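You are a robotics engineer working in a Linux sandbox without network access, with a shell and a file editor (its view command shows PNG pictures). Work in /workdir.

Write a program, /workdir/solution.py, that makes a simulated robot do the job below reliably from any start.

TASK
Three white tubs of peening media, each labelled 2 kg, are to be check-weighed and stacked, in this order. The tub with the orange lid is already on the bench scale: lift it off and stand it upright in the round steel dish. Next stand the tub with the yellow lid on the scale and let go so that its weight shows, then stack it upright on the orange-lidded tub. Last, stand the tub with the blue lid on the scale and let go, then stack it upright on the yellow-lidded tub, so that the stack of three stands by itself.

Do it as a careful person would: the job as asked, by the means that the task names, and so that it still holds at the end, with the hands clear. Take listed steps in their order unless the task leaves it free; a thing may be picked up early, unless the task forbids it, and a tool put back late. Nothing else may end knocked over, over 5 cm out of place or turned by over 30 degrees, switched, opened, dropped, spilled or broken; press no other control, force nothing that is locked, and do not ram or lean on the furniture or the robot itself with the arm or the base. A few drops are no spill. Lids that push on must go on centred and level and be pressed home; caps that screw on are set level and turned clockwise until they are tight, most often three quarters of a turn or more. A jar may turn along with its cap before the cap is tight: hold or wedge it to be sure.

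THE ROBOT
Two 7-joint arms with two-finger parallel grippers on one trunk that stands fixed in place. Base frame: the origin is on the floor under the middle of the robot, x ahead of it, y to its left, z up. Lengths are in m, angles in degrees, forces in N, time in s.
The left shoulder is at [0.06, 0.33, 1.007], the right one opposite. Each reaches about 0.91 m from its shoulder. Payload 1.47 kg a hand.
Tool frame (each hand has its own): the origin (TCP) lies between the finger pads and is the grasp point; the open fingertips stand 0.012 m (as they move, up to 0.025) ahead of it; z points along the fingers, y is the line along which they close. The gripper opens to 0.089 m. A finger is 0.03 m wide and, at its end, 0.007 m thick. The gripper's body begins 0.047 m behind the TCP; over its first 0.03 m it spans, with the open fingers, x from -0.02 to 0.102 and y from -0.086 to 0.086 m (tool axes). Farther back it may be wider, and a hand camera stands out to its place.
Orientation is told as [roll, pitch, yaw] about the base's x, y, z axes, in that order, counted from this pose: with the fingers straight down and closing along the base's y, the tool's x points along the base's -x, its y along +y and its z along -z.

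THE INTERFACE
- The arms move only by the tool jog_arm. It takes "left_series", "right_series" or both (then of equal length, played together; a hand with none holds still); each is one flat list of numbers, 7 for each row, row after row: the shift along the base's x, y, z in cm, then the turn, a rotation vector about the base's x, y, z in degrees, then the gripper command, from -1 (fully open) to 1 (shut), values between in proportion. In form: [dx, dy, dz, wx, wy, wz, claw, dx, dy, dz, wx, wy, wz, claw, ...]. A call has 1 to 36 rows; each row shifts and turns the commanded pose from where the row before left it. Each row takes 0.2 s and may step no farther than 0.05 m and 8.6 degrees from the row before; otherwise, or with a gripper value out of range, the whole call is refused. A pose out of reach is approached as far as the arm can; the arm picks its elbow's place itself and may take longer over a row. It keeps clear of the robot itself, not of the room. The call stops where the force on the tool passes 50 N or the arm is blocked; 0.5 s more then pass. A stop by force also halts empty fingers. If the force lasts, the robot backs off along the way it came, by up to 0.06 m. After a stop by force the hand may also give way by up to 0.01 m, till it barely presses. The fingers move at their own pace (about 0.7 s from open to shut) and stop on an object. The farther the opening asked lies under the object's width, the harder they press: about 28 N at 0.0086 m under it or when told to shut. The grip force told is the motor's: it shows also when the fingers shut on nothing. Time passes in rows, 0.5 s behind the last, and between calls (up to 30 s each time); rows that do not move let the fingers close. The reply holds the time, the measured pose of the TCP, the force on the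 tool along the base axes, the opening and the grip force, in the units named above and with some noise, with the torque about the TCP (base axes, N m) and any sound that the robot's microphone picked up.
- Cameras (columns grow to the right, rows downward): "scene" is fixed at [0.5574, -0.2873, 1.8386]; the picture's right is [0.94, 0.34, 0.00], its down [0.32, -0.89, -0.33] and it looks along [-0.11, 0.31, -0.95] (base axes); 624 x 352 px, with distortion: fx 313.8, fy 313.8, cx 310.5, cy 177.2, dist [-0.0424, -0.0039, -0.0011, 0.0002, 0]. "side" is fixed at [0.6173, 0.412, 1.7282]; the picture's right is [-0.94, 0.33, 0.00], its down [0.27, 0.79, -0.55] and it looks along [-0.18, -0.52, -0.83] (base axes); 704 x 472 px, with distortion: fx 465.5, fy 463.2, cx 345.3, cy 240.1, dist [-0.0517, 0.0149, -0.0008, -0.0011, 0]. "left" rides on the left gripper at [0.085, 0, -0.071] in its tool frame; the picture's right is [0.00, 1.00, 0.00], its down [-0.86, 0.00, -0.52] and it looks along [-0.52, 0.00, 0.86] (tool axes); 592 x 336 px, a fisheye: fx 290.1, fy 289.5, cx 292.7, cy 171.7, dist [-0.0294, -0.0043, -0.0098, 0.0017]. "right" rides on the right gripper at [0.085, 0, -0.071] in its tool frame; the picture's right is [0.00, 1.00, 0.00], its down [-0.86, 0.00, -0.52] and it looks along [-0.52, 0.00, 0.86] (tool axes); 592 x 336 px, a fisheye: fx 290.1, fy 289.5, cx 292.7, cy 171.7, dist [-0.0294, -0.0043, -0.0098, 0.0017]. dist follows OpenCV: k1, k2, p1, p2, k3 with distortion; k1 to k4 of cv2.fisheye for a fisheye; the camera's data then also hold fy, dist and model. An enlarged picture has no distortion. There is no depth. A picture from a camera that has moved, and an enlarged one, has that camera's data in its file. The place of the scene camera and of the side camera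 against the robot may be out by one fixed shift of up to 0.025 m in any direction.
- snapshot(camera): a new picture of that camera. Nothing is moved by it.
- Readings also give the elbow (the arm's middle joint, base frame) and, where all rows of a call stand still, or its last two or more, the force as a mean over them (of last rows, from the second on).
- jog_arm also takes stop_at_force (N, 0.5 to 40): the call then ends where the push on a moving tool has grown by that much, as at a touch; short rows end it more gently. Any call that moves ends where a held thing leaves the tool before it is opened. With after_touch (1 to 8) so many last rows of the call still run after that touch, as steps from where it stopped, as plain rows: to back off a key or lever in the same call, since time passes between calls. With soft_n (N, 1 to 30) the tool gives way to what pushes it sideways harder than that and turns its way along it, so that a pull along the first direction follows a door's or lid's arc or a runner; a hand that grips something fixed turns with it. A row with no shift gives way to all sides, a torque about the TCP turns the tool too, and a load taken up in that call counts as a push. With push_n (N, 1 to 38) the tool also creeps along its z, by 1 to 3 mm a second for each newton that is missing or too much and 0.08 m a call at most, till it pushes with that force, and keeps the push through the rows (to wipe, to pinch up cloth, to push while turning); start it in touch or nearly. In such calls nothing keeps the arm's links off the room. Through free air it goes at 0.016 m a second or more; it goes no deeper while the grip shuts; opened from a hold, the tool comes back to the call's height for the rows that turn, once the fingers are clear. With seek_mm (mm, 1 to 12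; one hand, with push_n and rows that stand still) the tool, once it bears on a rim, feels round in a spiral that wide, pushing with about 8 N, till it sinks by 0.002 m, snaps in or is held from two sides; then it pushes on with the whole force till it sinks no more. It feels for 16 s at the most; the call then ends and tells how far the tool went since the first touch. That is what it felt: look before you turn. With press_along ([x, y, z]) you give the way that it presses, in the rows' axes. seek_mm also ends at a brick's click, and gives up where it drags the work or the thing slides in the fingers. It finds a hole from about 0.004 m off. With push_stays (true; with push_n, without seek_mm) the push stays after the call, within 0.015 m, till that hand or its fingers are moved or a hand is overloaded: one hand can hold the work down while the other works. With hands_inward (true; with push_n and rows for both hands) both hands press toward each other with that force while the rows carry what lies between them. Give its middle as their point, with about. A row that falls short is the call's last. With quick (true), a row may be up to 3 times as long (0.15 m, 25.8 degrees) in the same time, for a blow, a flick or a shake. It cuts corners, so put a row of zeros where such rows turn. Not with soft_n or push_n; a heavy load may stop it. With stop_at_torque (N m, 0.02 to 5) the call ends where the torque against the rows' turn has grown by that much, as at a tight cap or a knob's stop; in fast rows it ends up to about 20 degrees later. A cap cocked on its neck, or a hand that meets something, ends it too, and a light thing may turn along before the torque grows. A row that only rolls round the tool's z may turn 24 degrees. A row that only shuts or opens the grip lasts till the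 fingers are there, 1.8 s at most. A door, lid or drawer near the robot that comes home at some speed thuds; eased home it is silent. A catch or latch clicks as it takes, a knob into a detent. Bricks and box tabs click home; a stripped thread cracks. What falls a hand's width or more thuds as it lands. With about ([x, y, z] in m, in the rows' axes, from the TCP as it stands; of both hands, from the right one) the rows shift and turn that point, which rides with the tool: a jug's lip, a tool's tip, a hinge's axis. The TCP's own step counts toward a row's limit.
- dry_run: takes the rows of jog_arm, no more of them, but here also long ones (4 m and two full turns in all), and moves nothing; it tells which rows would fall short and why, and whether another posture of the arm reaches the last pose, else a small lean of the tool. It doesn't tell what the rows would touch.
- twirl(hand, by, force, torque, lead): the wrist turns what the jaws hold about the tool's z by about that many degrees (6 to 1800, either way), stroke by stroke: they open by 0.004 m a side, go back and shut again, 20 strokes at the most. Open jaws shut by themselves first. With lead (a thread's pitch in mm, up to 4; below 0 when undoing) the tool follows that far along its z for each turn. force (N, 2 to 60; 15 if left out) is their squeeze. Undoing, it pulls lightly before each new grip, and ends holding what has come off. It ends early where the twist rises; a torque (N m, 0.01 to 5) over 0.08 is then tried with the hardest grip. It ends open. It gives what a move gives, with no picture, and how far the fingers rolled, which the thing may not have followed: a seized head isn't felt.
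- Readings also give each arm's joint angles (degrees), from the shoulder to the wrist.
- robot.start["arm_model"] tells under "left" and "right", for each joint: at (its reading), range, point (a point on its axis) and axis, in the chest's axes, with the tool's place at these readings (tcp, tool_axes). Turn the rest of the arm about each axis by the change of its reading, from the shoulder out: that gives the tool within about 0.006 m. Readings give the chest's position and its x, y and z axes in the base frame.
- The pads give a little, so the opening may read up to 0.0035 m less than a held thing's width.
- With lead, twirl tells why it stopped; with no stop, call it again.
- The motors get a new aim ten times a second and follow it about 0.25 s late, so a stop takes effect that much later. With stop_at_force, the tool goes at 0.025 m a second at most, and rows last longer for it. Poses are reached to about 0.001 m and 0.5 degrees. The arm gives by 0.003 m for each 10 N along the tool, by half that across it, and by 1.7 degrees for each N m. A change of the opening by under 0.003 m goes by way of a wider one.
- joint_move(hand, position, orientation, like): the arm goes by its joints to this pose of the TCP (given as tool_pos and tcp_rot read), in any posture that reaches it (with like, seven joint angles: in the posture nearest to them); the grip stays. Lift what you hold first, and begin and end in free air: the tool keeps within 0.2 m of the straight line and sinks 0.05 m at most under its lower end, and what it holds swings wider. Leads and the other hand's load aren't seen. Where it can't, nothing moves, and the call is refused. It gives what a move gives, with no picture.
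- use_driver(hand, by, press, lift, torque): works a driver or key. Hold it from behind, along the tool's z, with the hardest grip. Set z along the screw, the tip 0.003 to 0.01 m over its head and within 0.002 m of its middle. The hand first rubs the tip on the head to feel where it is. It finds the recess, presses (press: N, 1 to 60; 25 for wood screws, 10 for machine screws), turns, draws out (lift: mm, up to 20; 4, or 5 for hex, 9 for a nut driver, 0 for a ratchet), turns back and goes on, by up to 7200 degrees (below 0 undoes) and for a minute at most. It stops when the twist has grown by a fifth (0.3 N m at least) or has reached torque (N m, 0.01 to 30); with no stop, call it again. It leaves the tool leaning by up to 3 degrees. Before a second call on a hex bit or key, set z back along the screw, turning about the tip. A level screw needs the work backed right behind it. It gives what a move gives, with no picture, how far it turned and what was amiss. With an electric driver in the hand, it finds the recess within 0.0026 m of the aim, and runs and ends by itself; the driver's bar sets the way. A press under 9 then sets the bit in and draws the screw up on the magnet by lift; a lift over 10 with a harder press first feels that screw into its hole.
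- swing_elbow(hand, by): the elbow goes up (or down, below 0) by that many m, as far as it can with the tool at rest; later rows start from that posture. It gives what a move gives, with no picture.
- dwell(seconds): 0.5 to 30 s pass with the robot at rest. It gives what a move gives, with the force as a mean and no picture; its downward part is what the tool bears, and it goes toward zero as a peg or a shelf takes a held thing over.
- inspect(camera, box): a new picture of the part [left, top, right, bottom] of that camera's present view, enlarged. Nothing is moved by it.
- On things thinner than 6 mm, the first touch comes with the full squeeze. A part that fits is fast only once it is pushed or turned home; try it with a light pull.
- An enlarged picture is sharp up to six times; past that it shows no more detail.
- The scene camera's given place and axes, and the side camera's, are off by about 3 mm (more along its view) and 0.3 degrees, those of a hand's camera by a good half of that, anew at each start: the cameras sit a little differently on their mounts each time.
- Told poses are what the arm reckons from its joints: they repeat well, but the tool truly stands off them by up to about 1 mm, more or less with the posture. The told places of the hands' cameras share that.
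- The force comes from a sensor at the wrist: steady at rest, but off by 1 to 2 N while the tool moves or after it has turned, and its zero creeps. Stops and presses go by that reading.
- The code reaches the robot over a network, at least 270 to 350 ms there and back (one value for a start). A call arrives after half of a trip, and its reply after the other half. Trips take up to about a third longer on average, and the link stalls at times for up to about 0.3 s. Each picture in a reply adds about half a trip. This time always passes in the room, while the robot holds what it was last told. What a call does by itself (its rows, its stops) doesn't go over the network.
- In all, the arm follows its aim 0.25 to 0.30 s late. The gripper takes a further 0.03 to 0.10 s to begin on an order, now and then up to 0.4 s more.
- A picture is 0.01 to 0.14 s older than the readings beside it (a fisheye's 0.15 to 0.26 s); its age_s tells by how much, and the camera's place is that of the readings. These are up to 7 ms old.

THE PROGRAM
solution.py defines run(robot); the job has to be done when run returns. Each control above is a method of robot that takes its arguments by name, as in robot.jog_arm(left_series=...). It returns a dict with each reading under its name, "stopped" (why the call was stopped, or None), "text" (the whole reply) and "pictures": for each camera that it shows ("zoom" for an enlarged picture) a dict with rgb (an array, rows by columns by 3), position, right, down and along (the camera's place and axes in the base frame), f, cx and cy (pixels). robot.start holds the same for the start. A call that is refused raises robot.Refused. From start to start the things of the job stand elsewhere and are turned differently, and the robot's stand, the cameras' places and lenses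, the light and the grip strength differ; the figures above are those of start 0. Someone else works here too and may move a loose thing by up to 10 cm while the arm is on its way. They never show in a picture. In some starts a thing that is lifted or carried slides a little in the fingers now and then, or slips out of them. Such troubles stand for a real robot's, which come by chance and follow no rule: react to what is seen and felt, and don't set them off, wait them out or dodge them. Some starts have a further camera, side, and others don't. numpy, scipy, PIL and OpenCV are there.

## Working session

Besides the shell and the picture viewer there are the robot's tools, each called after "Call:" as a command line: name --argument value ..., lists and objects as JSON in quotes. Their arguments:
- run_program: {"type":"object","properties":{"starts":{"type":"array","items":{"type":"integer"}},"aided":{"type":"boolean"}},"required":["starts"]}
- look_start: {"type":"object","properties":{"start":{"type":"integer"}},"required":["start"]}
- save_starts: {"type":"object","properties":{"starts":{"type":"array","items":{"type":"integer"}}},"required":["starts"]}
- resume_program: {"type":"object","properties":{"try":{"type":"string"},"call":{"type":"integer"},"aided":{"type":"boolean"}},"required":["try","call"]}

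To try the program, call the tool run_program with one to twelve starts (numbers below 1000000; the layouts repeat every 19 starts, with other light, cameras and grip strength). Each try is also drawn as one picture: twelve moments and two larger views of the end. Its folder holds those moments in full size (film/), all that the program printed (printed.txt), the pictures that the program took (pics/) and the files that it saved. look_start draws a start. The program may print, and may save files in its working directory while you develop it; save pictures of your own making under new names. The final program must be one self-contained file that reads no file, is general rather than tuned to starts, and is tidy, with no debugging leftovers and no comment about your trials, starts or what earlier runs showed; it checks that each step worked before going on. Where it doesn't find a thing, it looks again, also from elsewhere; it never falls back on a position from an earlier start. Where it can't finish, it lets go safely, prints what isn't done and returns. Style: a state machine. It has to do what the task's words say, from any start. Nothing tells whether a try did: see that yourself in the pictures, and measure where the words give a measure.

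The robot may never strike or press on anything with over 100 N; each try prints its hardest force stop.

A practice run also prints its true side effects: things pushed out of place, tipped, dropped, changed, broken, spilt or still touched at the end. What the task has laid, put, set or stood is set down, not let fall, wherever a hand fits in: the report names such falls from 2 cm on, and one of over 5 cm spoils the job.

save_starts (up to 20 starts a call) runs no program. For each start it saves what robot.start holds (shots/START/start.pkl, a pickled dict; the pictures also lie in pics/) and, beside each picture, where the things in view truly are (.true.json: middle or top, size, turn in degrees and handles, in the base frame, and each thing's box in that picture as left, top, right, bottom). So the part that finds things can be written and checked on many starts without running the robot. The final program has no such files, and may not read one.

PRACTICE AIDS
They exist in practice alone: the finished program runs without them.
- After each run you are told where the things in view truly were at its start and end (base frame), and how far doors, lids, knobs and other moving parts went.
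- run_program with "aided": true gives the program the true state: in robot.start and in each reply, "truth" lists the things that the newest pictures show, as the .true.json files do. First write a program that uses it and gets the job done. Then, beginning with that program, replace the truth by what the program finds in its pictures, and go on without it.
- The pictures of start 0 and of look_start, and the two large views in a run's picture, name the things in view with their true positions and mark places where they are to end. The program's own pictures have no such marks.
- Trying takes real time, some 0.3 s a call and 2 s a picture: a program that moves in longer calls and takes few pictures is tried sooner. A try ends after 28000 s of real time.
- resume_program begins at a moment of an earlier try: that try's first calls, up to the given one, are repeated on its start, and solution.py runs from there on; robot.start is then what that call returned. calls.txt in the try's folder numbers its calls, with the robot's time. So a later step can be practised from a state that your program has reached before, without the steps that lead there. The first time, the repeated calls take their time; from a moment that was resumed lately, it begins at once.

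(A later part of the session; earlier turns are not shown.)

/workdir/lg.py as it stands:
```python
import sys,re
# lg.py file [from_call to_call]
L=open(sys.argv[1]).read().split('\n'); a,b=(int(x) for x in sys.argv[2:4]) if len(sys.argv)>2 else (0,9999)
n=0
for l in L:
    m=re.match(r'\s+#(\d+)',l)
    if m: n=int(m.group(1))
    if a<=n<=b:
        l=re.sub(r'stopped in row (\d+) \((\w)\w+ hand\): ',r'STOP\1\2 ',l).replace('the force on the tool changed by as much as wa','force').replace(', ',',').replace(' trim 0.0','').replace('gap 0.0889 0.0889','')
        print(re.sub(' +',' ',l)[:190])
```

Call:
run_program --starts '[32,33,34,35,36,37,38,39,40,41,42,43]' --aided true

```text
start 32: the program ran to its end; ended at 372 s after 165 calls; force stops 0; side effects: none; picture: runs/028_start32/film.png
truly, at the start (base frame, m): coarse steel shot tub middle [0.53, -0.07, 0.928], turned -90.0 degrees; steel parts dish middle [0.55, 0.11, 0.871], turned -90.0 degrees; fine steel shot tub middle [0.55, 0.25, 0.91], turned -90.0 degrees; bench scale middle [0.53, -0.07, 0.859], turned -90.0 degrees; ceramic bead tub middle [0.54, -0.23, 0.91], turned -90.0 degrees; bench scale tare button middle [0.444, -0.125, 0.869], slid to -0.0 (shut 0.0, open 0.002)
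truly, at the end (base frame, m): coarse steel shot tub middle [0.547, 0.111, 0.924], turned -120.0 degrees; steel parts dish middle [0.55, 0.11, 0.871], turned -90.0 degrees; fine steel shot tub middle [0.547, 0.112, 1.044], turned -25.0 degrees; bench scale middle [0.53, -0.07, 0.859], turned -90.0 degrees; ceramic bead tub middle [0.546, 0.113, 1.164], turned -125.0 degrees; bench scale tare button middle [0.444, -0.125, 0.869], slid to -0.0 (shut 0.0, open 0.002)
truly, parts that move: bench scale tare button slides from 0 (shut) to 2 (open) mm: -0 at the start, -0 to -0 on the way, -0 at the end; start button slides from 0 (shut) to 4 (open) mm: -0 at the start, -0 to -0 on the way, -0 at the end; main switch turns from 0 (shut) to 90 (open) degrees: 90 at the start, 90 to 90 on the way, 90 at the end
Done: the tubs are weighed and stand stacked in the dish.
tries [1, 1, 1, 1, 1, 1] {'search': 1, 'turn_back': 0} t 370.6

start 33: the program ran to its end; ended at 528 s after 241 calls; force stops 0; side effects: none; picture: runs/028_start33/film.png
truly, at the start (base frame, m): coarse steel shot tub middle [0.63, -0.07, 0.928], turned -90.0 degrees; steel parts dish middle [0.65, 0.11, 0.871], turned -90.0 degrees; fine steel shot tub middle [0.65, 0.25, 0.91], turned -90.0 degrees; bench scale middle [0.63, -0.07, 0.859], turned -90.0 degrees; ceramic bead tub middle [0.64, -0.23, 0.91], turned -90.0 degrees; bench scale tare button middle [0.544, -0.125, 0.869], slid to -0.0 (shut 0.0, open 0.002)
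truly, at the end (base frame, m): coarse steel shot tub middle [0.64, 0.111, 0.924], turned -97.0 degrees; steel parts dish middle [0.641, 0.111, 0.871], turned -82.0 degrees; fine steel shot tub middle [0.64, 0.111, 1.044], turned -64.0 degrees; bench scale middle [0.63, -0.07, 0.859], turned -90.0 degrees; ceramic bead tub middle [0.64, 0.112, 1.164], turned -112.0 degrees; bench scale tare button middle [0.544, -0.125, 0.869], slid to -0.0 (shut 0.0, open 0.002)
truly, parts that move: bench scale tare button slides from 0 (shut) to 2 (open) mm: -0 at the start, -0 to -0 on the way, -0 at the end; start button slides from 0 (shut) to 4 (open) mm: -0 at the start, -0 to -0 on the way, -0 at the end; stop button slides from 0 (shut) to 4 (open) mm: -0 at the start, -0 to -0 on the way, -0 at the end
Done: the tubs are weighed and stand stacked in the dish.
tries [3, 1, 1, 2, 1, 1] {'search': 1, 'turn_back': 0} t 526.9

start 34: the program ran to its end; ended at 357 s after 159 calls; force stops 0; side effects: none; picture: runs/028_start34/film.png
truly, at the start (base frame, m): coarse steel shot tub middle [0.58, -0.07, 0.928], turned -90.0 degrees; steel parts dish middle [0.6, 0.11, 0.871], turned -90.0 degrees; fine steel shot tub middle [0.6, 0.25, 0.91], turned -90.0 degrees; bench scale middle [0.58, -0.07, 0.859], turned -90.0 degrees; ceramic bead tub middle [0.59, -0.23, 0.91], turned -90.0 degrees; bench scale tare button middle [0.494, -0.125, 0.869], slid to -0.0 (shut 0.0, open 0.002)
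truly, at the end (base frame, m): coarse steel shot tub middle [0.6, 0.109, 0.924], turned -81.0 degrees; steel parts dish middle [0.6, 0.11, 0.871], turned -90.0 degrees; fine steel shot tub middle [0.6, 0.11, 1.044], turned -15.0 degrees; bench scale middle [0.58, -0.07, 0.859], turned -90.0 degrees; ceramic bead tub middle [0.601, 0.111, 1.164], turned -130.0 degrees; bench scale tare button middle [0.494, -0.125, 0.869], slid to -0.0 (shut 0.0, open 0.002)
truly, parts that move: bench scale tare button slides from 0 (shut) to 2 (open) mm: -0 at the start, -0 to -0 on the way, -0 at the end; stop button slides from 0 (shut) to 4 (open) mm: -0 at the start, -0 to -0 on the way, -0 at the end; start button slides from 0 (shut) to 4 (open) mm: -0 at the start, -0 to -0 on the way, -0 at the end
Done: the tubs are weighed and stand stacked in the dish.
tries [1, 1, 1, 1, 1, 1] {'search': 1, 'turn_back': 0} t 356.0

start 35: the program ran to its end; ended at 535 s after 239 calls; force stops 0; side effects: none; picture: runs/028_start35/film.png
truly, at the start (base frame, m): coarse steel shot tub middle [0.63, -0.07, 0.928], turned -90.0 degrees; steel parts dish middle [0.65, 0.11, 0.871], turned -90.0 degrees; fine steel shot tub middle [0.65, 0.25, 0.91], turned -90.0 degrees; bench scale middle [0.63, -0.07, 0.859], turned -90.0 degrees; ceramic bead tub middle [0.64, -0.23, 0.91], turned -90.0 degrees; bench scale tare button middle [0.544, -0.125, 0.869], slid to -0.0 (shut 0.0, open 0.002)
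truly, at the end (base frame, m): coarse steel shot tub middle [0.649, 0.109, 0.924], turned -84.0 degrees; steel parts dish middle [0.65, 0.11, 0.871], turned -90.0 degrees; fine steel shot tub middle [0.649, 0.108, 1.044], turned -53.0 degrees; bench scale middle [0.63, -0.07, 0.859], turned -90.0 degrees; ceramic bead tub middle [0.649, 0.109, 1.164], turned -119.0 degrees; bench scale tare button middle [0.544, -0.125, 0.869], slid to -0.0 (shut 0.0, open 0.002)
truly, parts that move: bench scale tare button slides from 0 (shut) to 2 (open) mm: -0 at the start, -0 to -0 on the way, -0 at the end; start button slides from 0 (shut) to 4 (open) mm: -0 at the start, -0 to -0 on the way, -0 at the end; stop button slides from 0 (shut) to 4 (open) mm: -0 at the start, -0 to -0 on the way, -0 at the end
Done: the tubs are weighed and stand stacked in the dish.
tries [1, 4, 1, 1, 1, 1] {'search': 1, 'turn_back': 0} t 534.2

start 36: the program ran to its end; ended at 361 s after 164 calls; force stops 0; side effects: none; picture: runs/028_start36/film.png
truly, at the start (base frame, m): coarse steel shot tub middle [0.58, -0.07, 0.928], turned -90.0 degrees; steel parts dish middle [0.6, 0.11, 0.871], turned -90.0 degrees; fine steel shot tub middle [0.6, 0.25, 0.91], turned -90.0 degrees; bench scale middle [0.58, -0.07, 0.859], turned -90.0 degrees; ceramic bead tub middle [0.59, -0.23, 0.91], turned -90.0 degrees; bench scale tare button middle [0.494, -0.125, 0.869], slid to -0.0 (shut 0.0, open 0.002)
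truly, at the end (base frame, m): coarse steel shot tub middle [0.599, 0.109, 0.924], turned -75.0 degrees; steel parts dish middle [0.6, 0.11, 0.871], turned -90.0 degrees; fine steel shot tub middle [0.599, 0.111, 1.044], turned -14.0 degrees; bench scale middle [0.58, -0.07, 0.859], turned -90.0 degrees; ceramic bead tub middle [0.598, 0.112, 1.164], turned -120.0 degrees; bench scale tare button middle [0.494, -0.125, 0.869], slid to -0.0 (shut 0.0, open 0.002)
truly, parts that move: bench scale tare button slides from 0 (shut) to 2 (open) mm: -0 at the start, -0 to -0 on the way, -0 at the end; start button slides from 0 (shut) to 4 (open) mm: -0 at the start, -0 to -0 on the way, -0 at the end; main switch turns from 0 (shut) to 90 (open) degrees: 90 at the start, 90 to 90 on the way, 90 at the end; stop button slides from 0 (shut) to 4 (open) mm: -0 at the start, -0 to -0 on the way, -0 at the end
Done: the tubs are weighed and stand stacked in the dish.
tries [1, 1, 1, 1, 1, 1] {'search': 1, 'turn_back': 0} t 360.1

start 37: the program ran to its end; ended at 218 s after 145 calls; force stops 0; side effects: none; picture: runs/028_start37/film.png
truly, at the start (base frame, m): coarse steel shot tub middle [0.58, -0.07, 0.928], turned -90.0 degrees; steel parts dish middle [0.6, 0.11, 0.871], turned -90.0 degrees; fine steel shot tub middle [0.6, 0.25, 0.91], turned -90.0 degrees; bench scale middle [0.58, -0.07, 0.859], turned -90.0 degrees; ceramic bead tub middle [0.59, -0.23, 0.91], turned -90.0 degrees; bench scale tare button middle [0.494, -0.125, 0.869], slid to -0.0 (shut 0.0, open 0.002)
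truly, at the end (base frame, m): coarse steel shot tub middle [0.6, 0.122, 0.932], turned -78.0 degrees; steel parts dish middle [0.6, 0.11, 0.871], turned -90.0 degrees; fine steel shot tub middle [0.58, -0.087, 0.928], turned -19.0 degrees; bench scale middle [0.58, -0.07, 0.859], turned -90.0 degrees; ceramic bead tub middle [0.59, -0.23, 0.91], turned -90.0 degrees; bench scale tare button middle [0.494, -0.125, 0.869], slid to -0.0 (shut 0.0, open 0.002); finished parts tray middle [0.763, 0.06, 0.861], turned -90.0 degrees; matt gear middle [0.788, 0.092, 0.859], turned -59.0 degrees; matt gear middle [0.79, 0.152, 0.859], turned -90.0 degrees; bearing ring middle [0.738, 0.287, 0.86], turned -72.0 degrees; bright gear middle [0.792, 0.262, 0.859], turned -21.0 degrees; bright gear middle [0.79, 0.32, 0.859], turned -44.0 degrees; bearing ring middle [0.738, 0.359, 0.86], turned -81.0 degrees; raw parts tray middle [0.765, 0.35, 0.861], turned -90.0 degrees
truly, parts that move: bench scale tare button slides from 0 (shut) to 2 (open) mm: -0 at the start, -0 to -0 on the way, -0 at the end
Stopped: a step has failed too often. Not done: stand the yellow-lidded tub on the orange-lidded tub; stand the blue-lidded tub on the scale; stand the blue-lidded tub on the yellow-lidded tub.
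tries [1, 1, 11, 0, 0, 0] {'search': 7, 'turn_back': 0} t 218.2

start 38: the program ran to its end; ended at 345 s after 156 calls; force stops 0; side effects: none; picture: runs/028_start38/film.png
truly, at the start (base frame, m): coarse steel shot tub middle [0.63, -0.12, 0.928], turned -90.0 degrees; steel parts dish middle [0.65, 0.06, 0.871], turned -90.0 degrees; fine steel shot tub middle [0.65, 0.2, 0.91], turned -90.0 degrees; bench scale middle [0.63, -0.12, 0.859], turned -90.0 degrees; ceramic bead tub middle [0.64, -0.28, 0.91], turned -90.0 degrees; bench scale tare button middle [0.544, -0.175, 0.869], slid to -0.0 (shut 0.0, open 0.002)
truly, at the end (base frame, m): coarse steel shot tub middle [0.649, 0.06, 0.924], turned -90.0 degrees; steel parts dish middle [0.65, 0.06, 0.871], turned -90.0 degrees; fine steel shot tub middle [0.648, 0.059, 1.044], turned -61.0 degrees; bench scale middle [0.63, -0.12, 0.859], turned -90.0 degrees; ceramic bead tub middle [0.649, 0.059, 1.164], turned -115.0 degrees; bench scale tare button middle [0.544, -0.175, 0.869], slid to -0.0 (shut 0.0, open 0.002)
truly, parts that move: bench scale tare button slides from 0 (shut) to 2 (open) mm: -0 at the start, -0 to -0 on the way, -0 at the end; stop button slides from 0 (shut) to 4 (open) mm: -0 at the start, -0 to -0 on the way, -0 at the end; start button slides from 0 (shut) to 4 (open) mm: -0 at the start, -0 to -0 on the way, -0 at the end
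Done: the tubs are weighed and stand stacked in the dish.
tries [1, 1, 1, 1, 1, 1] {'search': 1, 'turn_back': 0} t 344.2

start 39: the program ran to its end; ended at 254 s after 169 calls; force stops 0; side effects: none; picture: runs/028_start39/film.png
truly, at the start (base frame, m): coarse steel shot tub middle [0.58, -0.12, 0.928], turned -90.0 degrees; steel parts dish middle [0.6, 0.06, 0.871], turned -90.0 degrees; fine steel shot tub middle [0.6, 0.2, 0.91], turned -90.0 degrees; bench scale middle [0.58, -0.12, 0.859], turned -90.0 degrees; ceramic bead tub middle [0.59, -0.28, 0.91], turned -90.0 degrees; bench scale tare button middle [0.494, -0.175, 0.869], slid to -0.0 (shut 0.0, open 0.002)
truly, at the end (base frame, m): coarse steel shot tub middle [0.597, 0.059, 0.924], turned -81.0 degrees; steel parts dish middle [0.6, 0.06, 0.871], turned -90.0 degrees; fine steel shot tub middle [0.58, -0.135, 0.928], turned -26.0 degrees; bench scale middle [0.58, -0.12, 0.859], turned -90.0 degrees; ceramic bead tub middle [0.59, -0.28, 0.91], turned -90.0 degrees; bench scale tare button middle [0.494, -0.175, 0.869], slid to -0.0 (shut 0.0, open 0.002); finished parts tray middle [0.763, 0.01, 0.861], turned -90.0 degrees; matt gear middle [0.788, 0.042, 0.859], turned -59.0 degrees; matt gear middle [0.79, 0.102, 0.859], turned -90.0 degrees; bearing ring middle [0.738, 0.237, 0.86], turned -72.0 degrees; bright gear middle [0.792, 0.212, 0.859], turned -21.0 degrees; bearing ring middle [0.738, 0.309, 0.86], turned -81.0 degrees; bright gear middle [0.79, 0.27, 0.859], turned -44.0 degrees; raw parts tray middle [0.765, 0.3, 0.861], turned -90.0 degrees; bright gear middle [0.791, 0.33, 0.859], turned -67.0 degrees
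truly, parts that move: bench scale tare button slides from 0 (shut) to 2 (open) mm: -0 at the start, -0 to -0 on the way, -0 at the end
Stopped: a step has failed too often. Not done: stand the yellow-lidded tub on the orange-lidded tub; stand the blue-lidded tub on the scale; stand the blue-lidded tub on the yellow-lidded tub.
tries [1, 1, 11, 0, 0, 0] {'search': 1, 'turn_back': 0} t 253.7

start 40: the program ran to its end; ended at 628 s after 367 calls; force stops 0; side effects: none; picture: runs/028_start40/film.png
truly, at the start (base frame, m): coarse steel shot tub middle [0.53, -0.12, 0.928], turned -90.0 degrees; steel parts dish middle [0.55, 0.06, 0.871], turned -90.0 degrees; fine steel shot tub middle [0.55, 0.2, 0.91], turned -90.0 degrees; bench scale middle [0.53, -0.12, 0.859], turned -90.0 degrees; ceramic bead tub middle [0.54, -0.28, 0.91], turned -90.0 degrees; bench scale tare button middle [0.444, -0.175, 0.869], slid to -0.0 (shut 0.0, open 0.002)
truly, at the end (base frame, m): coarse steel shot tub middle [0.549, 0.061, 0.924], turned -70.0 degrees; steel parts dish middle [0.55, 0.06, 0.871], turned -90.0 degrees; fine steel shot tub middle [0.549, 0.061, 1.044], turned -18.0 degrees; bench scale middle [0.53, -0.12, 0.859], turned -90.0 degrees; ceramic bead tub middle [0.548, -0.288, 0.91], turned -90.0 degrees; bench scale tare button middle [0.444, -0.175, 0.869], slid to -0.0 (shut 0.0, open 0.002)
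truly, parts that move: bench scale tare button slides from 0 (shut) to 2 (open) mm: -0 at the start, -0 to -0 on the way, -0 at the end; start button slides from 0 (shut) to 4 (open) mm: -0 at the start, -0 to -0 on the way, -0 at the end; main switch turns from 0 (shut) to 90 (open) degrees: 90 at the start, 90 to 90 on the way, 90 at the end; stop button slides from 0 (shut) to 4 (open) mm: -0 at the start, -0 to -0 on the way, -0 at the end
Stopped: a step has failed too often. Not done: stand the blue-lidded tub on the scale; stand the blue-lidded tub on the yellow-lidded tub.
tries [1, 1, 10, 11, 0, 0] {'search': 1, 'turn_back': 2} t 627.3

start 41: the program ran to its end; ended at 388 s after 169 calls; force stops 0; side effects: none; picture: runs/028_start41/film.png
truly, at the start (base frame, m): coarse steel shot tub middle [0.53, -0.07, 0.928], turned -90.0 degrees; steel parts dish middle [0.55, 0.11, 0.871], turned -90.0 degrees; fine steel shot tub middle [0.55, 0.25, 0.91], turned -90.0 degrees; bench scale middle [0.53, -0.07, 0.859], turned -90.0 degrees; ceramic bead tub middle [0.54, -0.23, 0.91], turned -90.0 degrees; bench scale tare button middle [0.444, -0.125, 0.869], slid to -0.0 (shut 0.0, open 0.002)
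truly, at the end (base frame, m): coarse steel shot tub middle [0.548, 0.11, 0.924], turned -120.0 degrees; steel parts dish middle [0.55, 0.11, 0.871], turned -90.0 degrees; fine steel shot tub middle [0.547, 0.111, 1.044], turned -66.0 degrees; bench scale middle [0.53, -0.07, 0.859], turned -90.0 degrees; ceramic bead tub middle [0.546, 0.108, 1.164], turned -126.0 degrees; bench scale tare button middle [0.444, -0.125, 0.869], slid to -0.0 (shut 0.0, open 0.002)
truly, parts that move: bench scale tare button slides from 0 (shut) to 2 (open) mm: -0 at the start, -0 to -0 on the way, -0 at the end; stop button slides from 0 (shut) to 4 (open) mm: -0 at the start, -0 to -0 on the way, -0 at the end; start button slides from 0 (shut) to 4 (open) mm: -0 at the start, -0 to -0 on the way, -0 at the end; main switch turns from 0 (shut) to 90 (open) degrees: 90 at the start, 90 to 90 on the way, 90 at the end
Done: the tubs are weighed and stand stacked in the dish.
tries [1, 2, 1, 1, 1, 1] {'search': 1, 'turn_back': 0} t 386.9

start 42: the program ran to its end; ended at 450 s after 206 calls; force stops 0; side effects: none; picture: runs/028_start42/film.png
truly, at the start (base frame, m): coarse steel shot tub middle [0.63, -0.07, 0.928], turned -90.0 degrees; steel parts dish middle [0.65, 0.11, 0.871], turned -90.0 degrees; fine steel shot tub middle [0.65, 0.25, 0.91], turned -90.0 degrees; bench scale middle [0.63, -0.07, 0.859], turned -90.0 degrees; ceramic bead tub middle [0.64, -0.23, 0.91], turned -90.0 degrees; bench scale tare button middle [0.544, -0.125, 0.869], slid to -0.0 (shut 0.0, open 0.002)
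truly, at the end (base frame, m): coarse steel shot tub middle [0.648, 0.11, 0.924], turned -90.0 degrees; steel parts dish middle [0.65, 0.11, 0.871], turned -90.0 degrees; fine steel shot tub middle [0.648, 0.107, 1.044], turned -56.0 degrees; bench scale middle [0.63, -0.07, 0.859], turned -90.0 degrees; ceramic bead tub middle [0.647, 0.108, 1.164], turned -121.0 degrees; bench scale tare button middle [0.544, -0.125, 0.869], slid to -0.0 (shut 0.0, open 0.002)
truly, parts that move: bench scale tare button slides from 0 (shut) to 2 (open) mm: -0 at the start, -0 to -0 on the way, -0 at the end; start button slides from 0 (shut) to 4 (open) mm: -0 at the start, -0 to -0 on the way, -0 at the end; stop button slides from 0 (shut) to 4 (open) mm: -0 at the start, -0 to -0 on the way, -0 at the end; main switch turns from 0 (shut) to 90 (open) degrees: 90 at the start, 90 to 90 on the way, 90 at the end; zero count button slides from 0 (shut) to 4 (open) mm: -0 at the start, -0 to -0 on the way, -0 at the end
Done: the tubs are weighed and stand stacked in the dish.
tries [1, 1, 1, 3, 1, 1] {'search': 1, 'turn_back': 0} t 448.8

start 43: the program ran to its end; ended at 333 s after 153 calls; force stops 0; side effects: none; picture: runs/028_start43/film.png
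truly, at the start (base frame, m): coarse steel shot tub middle [0.58, -0.07, 0.928], turned -90.0 degrees; steel parts dish middle [0.6, 0.11, 0.871], turned -90.0 degrees; fine steel shot tub middle [0.6, 0.25, 0.91], turned -90.0 degrees; bench scale middle [0.58, -0.07, 0.859], turned -90.0 degrees; ceramic bead tub middle [0.59, -0.23, 0.91], turned -90.0 degrees
truly, at the end (base frame, m): coarse steel shot tub middle [0.598, 0.111, 0.924], turned -75.0 degrees; steel parts dish middle [0.6, 0.11, 0.871], turned -90.0 degrees; fine steel shot tub middle [0.598, 0.111, 1.044], turned -15.0 degrees; bench scale middle [0.58, -0.07, 0.859], turned -90.0 degrees; ceramic bead tub middle [0.598, 0.11, 1.164], turned -125.0 degrees; bench scale tare button middle [0.494, -0.125, 0.869], slid to -0.0 (shut 0.0, open 0.002)
truly, parts that move: bench scale tare button slides from 0 (shut) to 2 (open) mm: -0 at the start, -0 to -0 on the way, -0 at the end; start button slides from 0 (shut) to 4 (open) mm: -0 at the start, -0 to -0 on the way, -0 at the end; main switch turns from 0 (shut) to 90 (open) degrees: 90 at the start, 90 to 90 on the way, 90 at the end; stop button slides from 0 (shut) to 4 (open) mm: -0 at the start, -0 to -0 on the way, -0 at the end
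Done: the tubs are weighed and stand stacked in the dish.
tries [1, 1, 1, 1, 1, 1] {'search': 1, 'turn_back': 0} t 332.1
```

```bash
cd /workdir && python3 sm.py 'runs/028_start3[35]' 'runs/028_start37' 'runs/028_start39' 'runs/028_start4[012]' | cut -c1-200; echo; python3 lg.py runs/028_start37/log.txt 22 95 | cut -c1-150 | grep -v "^ #.*F\[\[.*\]\] *$" | head -70
```

```text
runs/028_start33/log.txt
  o>d gap 77/75>77/0 load 16.9 lat 3 tilt 5 !! MOVED dish [650, 110, 892] [640, 73, 991] tilt 56 #32LOST
  o>s gap 76/76>76/76 load 12.2 lat 3 tilt 2 !! MOVED dish [640, 73, 990] [640, 97, 947] tilt 28 !! MOVED dish [640, 97, 947] [641, 111, 892] tilt 0
  o>d gap 76/76>76/76 load 12.0 lat 3 tilt 0
  y>s gap 77/76>74/76 load 14.9 lat 4 tilt 2
  y>o gap 77/76>76/66 load 14.7 lat 11 tilt 2 !! MOVED yellow [641, 115, 1105] [640, 111, 1104] tilt 0
  b>s gap 77/76>0/0 load 19.4 lat 4 tilt 15 #176LOST
  b>s gap 81/77>76/76 load 12.8 lat 7 tilt 15 !! MOVED blue [630, -81, 996] [629, -82, 988] tilt 0
  b>y gap 77/76>77/76 load 14.7 lat 2 tilt 1
runs/028_start35/log.txt
  o>d gap 78/76>77/74 load 13.3 lat 4 tilt 1
  y>s gap 77/75>0/52 load 16.2 lat 3 tilt 2 #61LOST make_room
  y>s gap 78/76>49/74 load 16.0 lat 12 tilt 9 #116F #118LOST
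  y>s gap 77/76>77/76 load 11.4 lat 3 tilt 1
  y>o gap 78/76>77/76 load 11.4 lat 3 tilt 1
  b>s gap 78/76>78/75 load 11.3 lat 6 tilt 1
  b>y gap 78/76>77/73 load 13.5 lat 5 tilt 1
runs/028_start37/log.txt
  o>d gap 77/77>73/74 load 18.1 lat 5 tilt 17
  y>s gap 77/76>76/70 load 13.0 lat 7 tilt 2 search search
  y>o gap 0/0>0/0 load 0.0 lat 0 tilt 0
  y>o gap 0/0>0/0 load 0.0 lat 0 tilt 0 search
  y>o gap 0/0>0/0 load 0.0 lat 0 tilt 0 search search search
  y>o gap 0/0>0/0 load 0.0 lat 0 tilt 0 let_go_safely
runs/028_start39/log.txt
  o>d gap 75/78>72/78 load 12.5 lat 6 tilt 1
  y>s gap 74/77>72/77 load 13.4 lat 8 tilt 2
  y>o gap 0/0>0/0 load 0.0 lat 0 tilt 0
  y>o gap 0/0>0/0 load 0.0 lat 0 tilt 0
  y>o gap 0/0>0/0 load 0.0 lat 0 tilt 0
  y>o gap 0/0>0/0 load 0.0 lat 0 tilt 0
  y>o gap 0/0>0/0 load 0.0 lat 0 tilt 0
  y>o gap 0/0>0/0 load 0.0 lat 0 tilt 0
  y>o gap 0/0>0/0 load 0.0 lat 0 tilt 0
  y>o gap 0/0>0/0 load 0.0 lat 0 tilt 0
  y>o gap 0/0>0/0 load 0.0 lat 0 tilt 0
  y>o gap 0/0>0/0 load 0.0 lat 0 tilt 0 let_go_safely
runs/028_start40/log.txt
  o>d gap 76/76>76/76 load 12.3 lat 6 tilt 1
  y>s gap 77/76>77/76 load 15.4 lat 5 tilt 3
  y>o gap 77/76>74/0 load 13.5 lat 18 tilt 5 turn_back #84F #85F #89F
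  y>o gap 0/0>0/0 load 0.0 lat 0 tilt 0
  y>o gap 0/0>0/0 load 0.0 lat 0 tilt 0
  y>o gap 0/0>0/0 load 0.0 lat 0 tilt 0
  y>o gap 0/0>0/0 load 0.0 lat 0 tilt 0
  y>o gap 0/0>0/0 load 0.0 lat 0 tilt 0
  y>o gap 0/0>0/0 load 0.0 lat 0 tilt 0
  y>o gap 0/0>0/0 load 0.0 lat 0 tilt 0
  y>o gap 0/0>0/0 load 0.0 lat 0 tilt 0
  y>o gap 77/76>77/76 load 11.6 lat 4 tilt 1
  b>s gap 77/77>76/76 load 18.2 lat 3 tilt 9 turn_back #219F !! MOVED blue [545, -285, 983] [548, -288, 970] tilt 0
  b>s gap 0/0>0/0 load 0.0 lat 0 tilt 0
  b>s gap 0/0>0/0 load 0.0 lat 0 tilt 0
  b>s gap 0/0>0/0 load 0.0 lat 0 tilt 0
  b>s gap 0/0>0/0 load 0.0 lat 0 tilt 0
  b>s gap 0/0>0/0 load 0.0 lat 0 tilt 0
  b>s gap 0/0>0/0 load 0.0 lat 0 tilt 0
  b>s gap 0/0>0/0 load 0.0 lat 0 tilt 0
  b>s gap 0/0>0/0 load 0.0 lat 0 tilt 0
  b>s gap 0/0>0/0 load 0.0 lat 0 tilt 0 let_go_safely
runs/028_start41/log.txt
  o>d gap 78/76>78/76 load 12.2 lat 3 tilt 1
  y>s gap 0/0>0/0 load 0.0 lat 0 tilt 0 !! MOVED yellow [550, 250, 970] [469, 307, 970] tilt 0 #44F
  y>s gap 77/76>77/76 load 12.0 lat 4 tilt 1
  y>o gap 78/74>78/74 load 11.3 lat 5 tilt 1
  b>s gap 77/76>77/76 load 11.7 lat 4 tilt 0
  b>y gap 78/76>78/76 load 13.6 lat 6 tilt 2
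runs/028_start42/log.txt
  o>d gap 76/77>73/77 load 11.6 lat 7 tilt 0
  y>s gap 76/77>75/76 load 15.9 lat 4 tilt 2
  y>o gap 76/77>76/76 load 13.0 lat 3 tilt 2
  b>s gap 76/77>0/0 load 13.6 lat 2 tilt 1 #122LOST
  b>s gap 73/76>73/76 load 0.0 lat 4 tilt 0
  b>s gap 76/77>76/77 load 14.1 lat 2 tilt 3
  b>y gap 76/77>74/77 load 11.8 lat 3 tilt 0

 #23 t=47.0 tcp[596,110,1012] F[[4.5,2.7,-18.1],[-4.4,-2.9,-0.2]] gap 0.0732 0.0745 true [602,122,1028] tilt 17 
lower orange dish done 0
 #26 t=50.0 tcp[594,111,1013] F[[3.4,3.0,-15.4],[-3.1,-3.1,-2.8]] gap 0.0732 0.074 trim -1.8 true [600,121,1027] tilt 16 
 #27 t=52.9 tcp[595,112,993] F[[3.5,3.3,-11.3],[-3.6,-2.6,-0.2]] gap 0.0732 0.074 trim -1.8 true [600,122,1007] tilt 16 
 #28 t=55.0 tcp[595,112,993] F[[2.6,4.2,-8.2],[-4.3,-3.2,1.1]] gap 0.0732 0.074 trim -1.8 true [600,122,1007] tilt 16 
 #29 t=57.0 tcp[595,112,993] F[[1.5,4.4,-5.4],[-3.6,-2.9,3.1]] gap 0.0732 0.074 trim -1.8 true [601,122,1007] tilt 15 
release orange dish done 0
 #30 t=59.8 tcp[595,110,988] F[[0.1,0.0,-0.4],[-0.3,-0.1,0.0]] gap 0.0887 0.0887 trim -1.8 
 #31 t=63.2 tcp[592,111,1043] F[[-0.1,-0.3,-0.1],[0.1,0.2,-0.5]] gap 0.0887 0.0887 
 sees orange [598,111,1006] err [-2,-11,-1]
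verify orange dish done 0
 sees orange [598,107,992] err [-2,-15,-15]
next_step orange dish done 1
check_goal yellow scale done 1
 #34 t=70.4 tcp[578,-89,1031] F[[-0.1,-0.4,-0.2],[0.1,0.1,-0.2]] gap 0.0887 0.0887 
 sees scale [581,-70,869] err [1,0,1]
approach yellow scale done 1
 #37 t=78.9 tcp[594,246,1024] F[[0.1,-0.5,-0.2],[0.3,-0.1,-0.5]] gap 0.0887 0.0887 
 #40 t=84.0 tcp[595,252,1014] F[[-0.1,-0.2,-0.2],[0.1,0.0,-0.4]] gap 0.0887 0.0887 
 sees yellow [601,249,972] err [1,-1,2]
grip yellow scale done 1 [ 70. -125.] [55. 35.] 10
 #43 t=87.1 tcp[595,252,1014] F[[-0.1,-0.4,-0.2],[0.3,0.0,-0.3]] gap 0.0887 0.0887 
 #44 t=92.1 tcp[597,250,959] F[[0.1,-0.0,-0.1],[0.1,0.1,-0.4]] gap 0.0887 0.0887 
 #47 t=95.3 tcp[597,251,960] F[[1.4,2.0,0.1],[-2.6,-1.5,1.5]] gap 0.0767 0.076 true [601,249,970] tilt 0 
lift yellow scale done 1
 #48 t=97.9 tcp[597,250,962] F[[2.2,1.8,-13.0],[-2.3,-1.8,-7.4]] gap 0.0767 0.076 true [601,249,972] tilt 1 
 #49 t=99.6 tcp[597,250,963] F[[2.1,1.6,-12.5],[-2.2,-1.7,-7.9]] gap 0.0767 0.0755 trim -0.6 true [601,249,973] tilt 0 
carry yellow scale done 1
 #50 t=104.0 tcp[497,206,993] F[[2.2,2.9,-12.8],[-2.4,-3.0,-7.5]] gap 0.0765 0.0752 trim -0.6 true [502,208,1005] tilt 2 
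carry yellow scale done 1
 #51 t=110.9 tcp[498,7,992] F[[-0.3,4.5,-11.0],[0.4,-4.8,-9.4]] gap 0.0765 0.0712 trim -1.1 true [499,13,1000] tilt 1 
carry yellow scale done 1
 #54 t=117.2 tcp[576,-90,992] F[[-4.1,5.7,-9.6],[4.0,-5.9,-10.5]] gap 0.0755 0.0705 trim -1.1 true [579,-86,999] tilt 2 
lower yellow scale done 1
 #57 t=120.7 tcp[576,-90,992] F[[-4.1,5.9,-9.5],[4.2,-5.9,-10.7]] gap 0.0755 0.0705 trim -1.1 true [579,-86,999] tilt 2 
 #58 t=123.0 tcp[576,-90,984] F[[-4.8,5.2,-7.4],[5.0,-6.3,-8.1]] gap 0.0755 0.0705 trim -1.1 true [579,-86,991] tilt 2 
 #59 t=125.0 tcp[577,-91,984] F[[-4.3,4.9,-5.9],[5.5,-6.5,-5.2]] gap 0.0755 0.0705 trim -1.1 true [579,-86,990] tilt 1 
 #60 t=127.0 tcp[577,-91,983] F[[-3.8,4.8,-5.0],[5.3,-6.9,-3.7]] gap 0.0755 0.0705 trim -1.1 true [579,-86,988] tilt 0 
 #61 t=129.1 tcp[577,-91,983] F[[-4.5,4.4,-3.0],[5.3,-7.4,-1.6]] gap 0.0755 0.0705 trim -1.1 true [579,-86,988] tilt 0 
 #62 t=131.1 tcp[577,-91,983] F[[-4.6,5.0,-2.1],[5.2,-7.3,1.4]] gap 0.0755 0.0705 trim -1.1 true [579,-86,988] tilt 0 
release yellow scale done 1
 #63 t=133.1 tcp[577,-89,977] F[[-0.7,0.4,-0.3],[0.7,-0.8,0.2]] gap 0.0887 0.0887 trim -1.1 
 #64 t=136.5 tcp[574,-90,1032] F[[-0.2,-0.2,-0.1],[0.2,0.1,0.0]] gap 0.0887 0.0887 
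 sees yellow [580,-88,996] err [0,-1,8]
verify yellow scale done 1
 #65 t=139.3 tcp[574,-90,1032] F[[-0.2,-0.3,-0.1],[0.2,0.1,-0.1]] gap 0.0887 0.0887 
 sees yellow [582,-87,990] err [2,0,2]
next_step yellow scale done 2
check_goal yellow orange done 2
 #68 t=144.1 tcp[582,-10,1082] F[[-0.1,-0.2,0.2],[0.0,-0.4,-0.1]] gap 0.0887 0.0887 ['left hand out of reach,approached as far as the arm can: row 8 (
search yellow orange done 2
 #71 t=146.7 tcp[582,-7,1082] F[[-0.3,-0.6,-0.4],[0.2,-0.2,0.0]] gap 0.0887 0.0887 ['left hand out of reach,approached as far as the arm can: row 1 (r
 sees orange [597,112,985] err [-3,-10,-22]
next_step yellow orange done 2
check_goal yellow orange done 2
 #74 t=150.0 tcp[582,-7,1083] F[[-0.2,-0.2,0.0],[0.0,-0.1,-0.1]] gap 0.0887 0.0887 ['left hand out of reach,approached as far as the arm can: row 1 (r
search yellow orange done 2
 #77 t=152.5 tcp[582,-7,1083] F[[0.0,-0.0,0.0],[0.1,0.1,-0.3]] gap 0.0887 0.0887 ['left hand out of reach,approached as far as the arm can: row 1 (row
 sees orange [597,112,985] err [-3,-10,-22]
next_step yellow orange done 2
check_goal yellow orange done 2
 #80 t=156.0 tcp[581,-7,1084] F[[-0.2,-0.2,0.0],[0.0,0.1,0.5]] gap 0.0887 0.0887 ['left hand out of reach,approached as far as the arm can: row 1 (row
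 sees orange [597,109,985] err [-3,-13,-22]
 sees dish [599,105,890] err [-1,-5,-2]
approach yellow orange done 2
 #83 t=159.7 tcp[579,-13,1080] F[[-0.4,0.1,-0.2],[0.3,0.1,0.3]] gap 0.0887 0.0887 ['left hand out of reach,approached as far as the arm can: row 2 (ro
 sees yellow [582,-88,988] err [2,-1,0]
grip yellow orange done 2 [ 65. -120.] [50. 40.] 7
 #86 t=161.8 tcp[579,-12,1081] F[[-0.3,-0.2,-0.2],[0.1,0.1,0.2]] gap 0.0887 0.0887 ['left hand out of reach,approached as far as the arm can: row 1 (r
release yellow orange done 2
```

```bash
cd /workdir && python3 lg.py runs/028_start39/log.txt 72 100 | cut -c1-150 | head -50; echo ......; python3 lg.py runs/028_start40/log.txt 72 112 | cut -c1-150 | head -60
```

```text
 #74 t=157.6 tcp[585,-23,1094] F[[0.4,-0.1,0.2],[-0.3,0.2,0.4]] ['left hand out of reach,approached as far as the arm can: row 1 (row 1: joint 7 at it
release yellow orange done 2
 #75 t=158.7 tcp[585,-22,1095] F[[0.3,0.0,0.2],[0.1,-0.2,-0.0]] ['left hand out of reach,approached as far as the arm can: row 1 (row 1: joint 7 at it
 sees yellow [587,-23,1107] err [7,112,119]
verify yellow orange done 2
 sees yellow [580,-136,985] err [0,-1,-3]
next_step yellow orange done 2
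check_goal yellow orange done 2
 #78 t=162.0 tcp[586,-19,1096] F[[0.4,0.2,-0.0],[-0.2,-0.3,0.2]] ['left hand out of reach,approached as far as the arm can: row 1 (row 1: joint 7 at i
 sees orange [598,62,984] err [1,3,0]
 sees dish [598,61,887] err [-2,1,-5]
approach yellow orange done 2
 #81 t=165.5 tcp[585,-23,1093] F[[0.4,0.2,-0.1],[0.0,0.1,0.0]] ['left hand out of reach,approached as far as the arm can: row 1 (row 1: joint 7 at its
 sees yellow [580,-135,985] err [0,0,-3]
grip yellow orange done 2 [100. -80.] [50. 40.] 7
 #84 t=167.8 tcp[585,-23,1093] F[[-0.1,0.0,-0.1],[0.0,-0.0,0.0]] ['left hand out of reach,approached as far as the arm can: row 1 (row 1: joint 7 at i
release yellow orange done 2
 #85 t=168.9 tcp[585,-22,1095] F[[0.3,-0.1,0.2],[-0.2,-0.1,-0.0]] ['left hand out of reach,approached as far as the arm can: row 1 (row 1: joint 7 at 
 sees yellow [587,-23,1106] err [7,112,118]
verify yellow orange done 2
 sees yellow [580,-135,985] err [0,0,-3]
next_step yellow orange done 2
check_goal yellow orange done 2
 #88 t=172.3 tcp[585,-19,1096] F[[0.1,0.2,-0.0],[0.0,-0.4,0.2]] ['left hand out of reach,approached as far as the arm can: row 1 (row 1: joint 7 at it
 sees orange [598,61,984] err [1,2,0]
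 sees dish [598,61,887] err [-2,1,-5]
approach yellow orange done 2
 #91 t=175.8 tcp[585,-23,1093] F[[-0.1,0.4,-0.1],[-0.2,-0.0,-0.0]] ['left hand out of reach,approached as far as the arm can: row 1 (row 1: joint 7 at
 sees yellow [580,-135,986] err [0,0,-2]
grip yellow orange done 2 [100. -80.] [50. 40.] 7
 #94 t=178.2 tcp[585,-24,1093] F[[-0.3,0.0,0.4],[-0.2,-0.0,-0.2]] ['left hand out of reach,approached as far as the arm can: row 1 (row 1: joint 7 at 
release yellow orange done 2
 #95 t=179.3 tcp[584,-22,1094] F[[-0.3,0.4,0.3],[-0.4,-0.5,0.4]] ['left hand out of reach,approached as far as the arm can: row 1 (row 1: joint 7 at i
 sees yellow [586,-23,1106] err [6,112,118]
verify yellow orange done 2
 sees yellow [580,-135,986] err [0,0,-2]
next_step yellow orange done 2
check_goal yellow orange done 2
 #98 t=182.7 tcp[585,-19,1096] F[[-0.1,0.1,0.1],[0.0,-0.4,-0.0]] ['left hand out of reach,approached as far as the arm can: row 1 (row 1: joint 7 at i
 sees orange [598,61,984] err [1,2,0]
 sees dish [598,61,887] err [-2,1,-5]
approach yellow orange done 2
......
 #73 t=164.1 tcp[528,-135,1030] F[[0.3,-0.9,-0.2],[0.5,0.4,0.3]] gap 0.0887 0.0887 
 sees yellow [529,-136,989] err [1,-1,1]
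grip yellow orange done 2 [ 85. -95.] [50. 40.] 7
 #76 t=167.4 tcp[529,-136,1030] F[[0.3,-1.2,-0.1],[0.4,0.5,0.2]] gap 0.0887 0.0887 
 #77 t=172.6 tcp[529,-136,976] F[[0.3,0.0,-0.5],[-0.0,0.1,0.9]] gap 0.0887 0.0887 
 #80 t=175.8 tcp[529,-136,976] F[[-0.0,2.2,2.6],[-3.0,-3.3,3.2]] gap 0.0769 0.0763 true [529,-135,988] tilt 0 
lift yellow orange done 2
 #81 t=178.5 tcp[528,-136,978] F[[-2.0,2.8,-7.0],[2.4,-3.4,-12.8]] gap 0.0769 0.076 true [528,-136,990] tilt 1 
 #82 t=180.3 tcp[528,-135,978] F[[-1.8,2.5,-8.4],[2.0,-3.1,-11.8]] gap 0.0769 0.076 trim 0.6 true [528,-136,991] tilt 1 
carry yellow orange done 2
 #83 t=183.0 tcp[528,-135,1039] F[[-0.3,4.3,-6.9],[0.4,-4.6,-13.5]] gap 0.076 0.0725 trim 0.6 true [527,-137,1054] tilt 5 ['left hand out of reach,app
turn_back yellow orange done 2
put_back yellow orange done 2
 #84 t=184.5 tcp[529,-135,1034] F[[-0.7,4.0,-9.6],[0.2,-4.0,-10.3]] gap 0.0747 0.0679 trim 0.6 true [529,-135,1045] tilt 4 STOP3r the force on the too
 #85 t=188.2 tcp[528,-137,981] F[[-2.2,3.4,-4.5],[2.7,-1.9,-11.5]] gap 0.0744 0.066 trim 0.6 true [529,-132,988] tilt 0 STOP14r the force on the tool 
 #86 t=191.2 tcp[534,-138,983] F[[2.9,17.4,-1.3],[-4.4,-20.1,3.8]] gap 0.0735 0.0 trim 0.6 true [536,-124,988] tilt 0 
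 #87 t=193.2 tcp[528,-136,978] F[[1.1,15.8,-8.3],[-0.8,-14.8,-3.7]] gap 0.0772 0.0887 trim 0.6 true [527,-148,990] tilt 1 
 #88 t=195.9 tcp[528,-147,1006] F[[-0.4,-0.9,-16.2],[0.2,0.3,-0.2]] gap 0.0769 0.0887 true [530,-137,991] tilt 2 
 #89 t=197.7 tcp[528,-146,1002] F[[1.4,-0.5,-6.7],[0.5,0.3,-0.3]] gap 0.0769 0.0887 true [530,-136,991] tilt 2 STOP5l the force on the tool changed by
 #90 t=199.7 tcp[527,-146,1002] F[[0.6,-0.1,-4.2],[0.2,0.3,-0.4]] gap 0.0769 0.0887 true [530,-136,991] tilt 2 
 #91 t=201.8 tcp[527,-146,1001] F[[1.8,1.8,1.2],[0.5,0.3,-0.5]] gap 0.0769 0.0887 true [530,-137,991] tilt 2 
release yellow orange done 2
 #92 t=204.8 tcp[527,-146,1001] F[[0.2,-0.4,-0.2],[0.2,0.4,-0.3]] gap 0.0887 0.0887 
 #93 t=208.3 tcp[528,-147,1052] F[[-0.2,-0.5,0.5],[0.4,0.2,-0.2]] gap 0.0887 0.0887 
 sees yellow [528,-136,987] err [-1,0,-1]
verify yellow orange done 2
 sees yellow [529,-136,988] err [0,0,0]
next_step yellow orange done 2
check_goal yellow orange done 2
 #96 t=212.2 tcp[535,-67,1088] F[[0.2,-0.8,0.7],[0.1,0.4,-0.7]] gap 0.0887 0.0887 ['left hand out of reach,approached as far as the arm can: row 5 (ro
 sees orange [548,64,985] err [-1,2,1]
 sees dish [548,63,890] err [-2,3,-2]
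approach yellow orange done 2
 #99 t=215.9 tcp[531,-87,1069] F[[-0.4,-0.2,1.2],[0.2,0.7,-0.6]] gap 0.0887 0.0887 ['left hand out of reach,approached as far as the arm can: row 3 (r
 sees yellow [530,-137,988] err [1,-1,0]
grip yellow orange done 2 [ 75. -105.] [50. 40.] 7
 #102 t=218.3 tcp[530,-84,1070] F[[-0.3,0.0,1.2],[0.4,0.4,-0.6]] gap 0.0887 0.0887 ['left hand out of reach,approached as far as the arm can: row 1 (r
release yellow orange done 2
 #103 t=219.5 tcp[530,-81,1074] F[[0.0,-0.5,0.6],[0.4,0.3,-0.3]] gap 0.0887 0.0887 ['left hand out of reach,approached as far as the arm can: row 1 (r
 sees yellow [531,-79,1072] err [2,57,84]
verify yellow orange done 2
 sees yellow [529,-137,987] err [0,-1,-1]
next_step yellow orange done 2
check_goal yellow orange done 2
 #106 t=222.9 tcp[530,-76,1076] F[[-0.4,-0.6,1.2],[-0.2,0.6,0.3]] gap 0.0887 0.0887 ['left hand out of reach,approached as far as the arm can: row 1 (
 sees orange [549,64,985] err [0,2,1]
 sees dish [548,63,890] err [-2,3,-2]
approach yellow orange done 2
 #109 t=226.1 tcp[529,-80,1072] F[[-0.1,-0.4,1.0],[0.6,0.4,-0.6]] gap 0.0887 0.0887 ['left hand out of reach,approached as far as the arm can: row 1 (
 sees yellow [529,-137,987] err [0,-1,-1]
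grip yellow orange done 2 [ 75. -105.] [50. 40.] 7
 #112 t=228.4 tcp[529,-80,1071] F[[-0.4,-0.6,0.6],[0.5,0.2,-0.6]] gap 0.0887 0.0887 ['left hand out of reach,approached as far as the arm can: row 1 (
release yellow orange done 2
```

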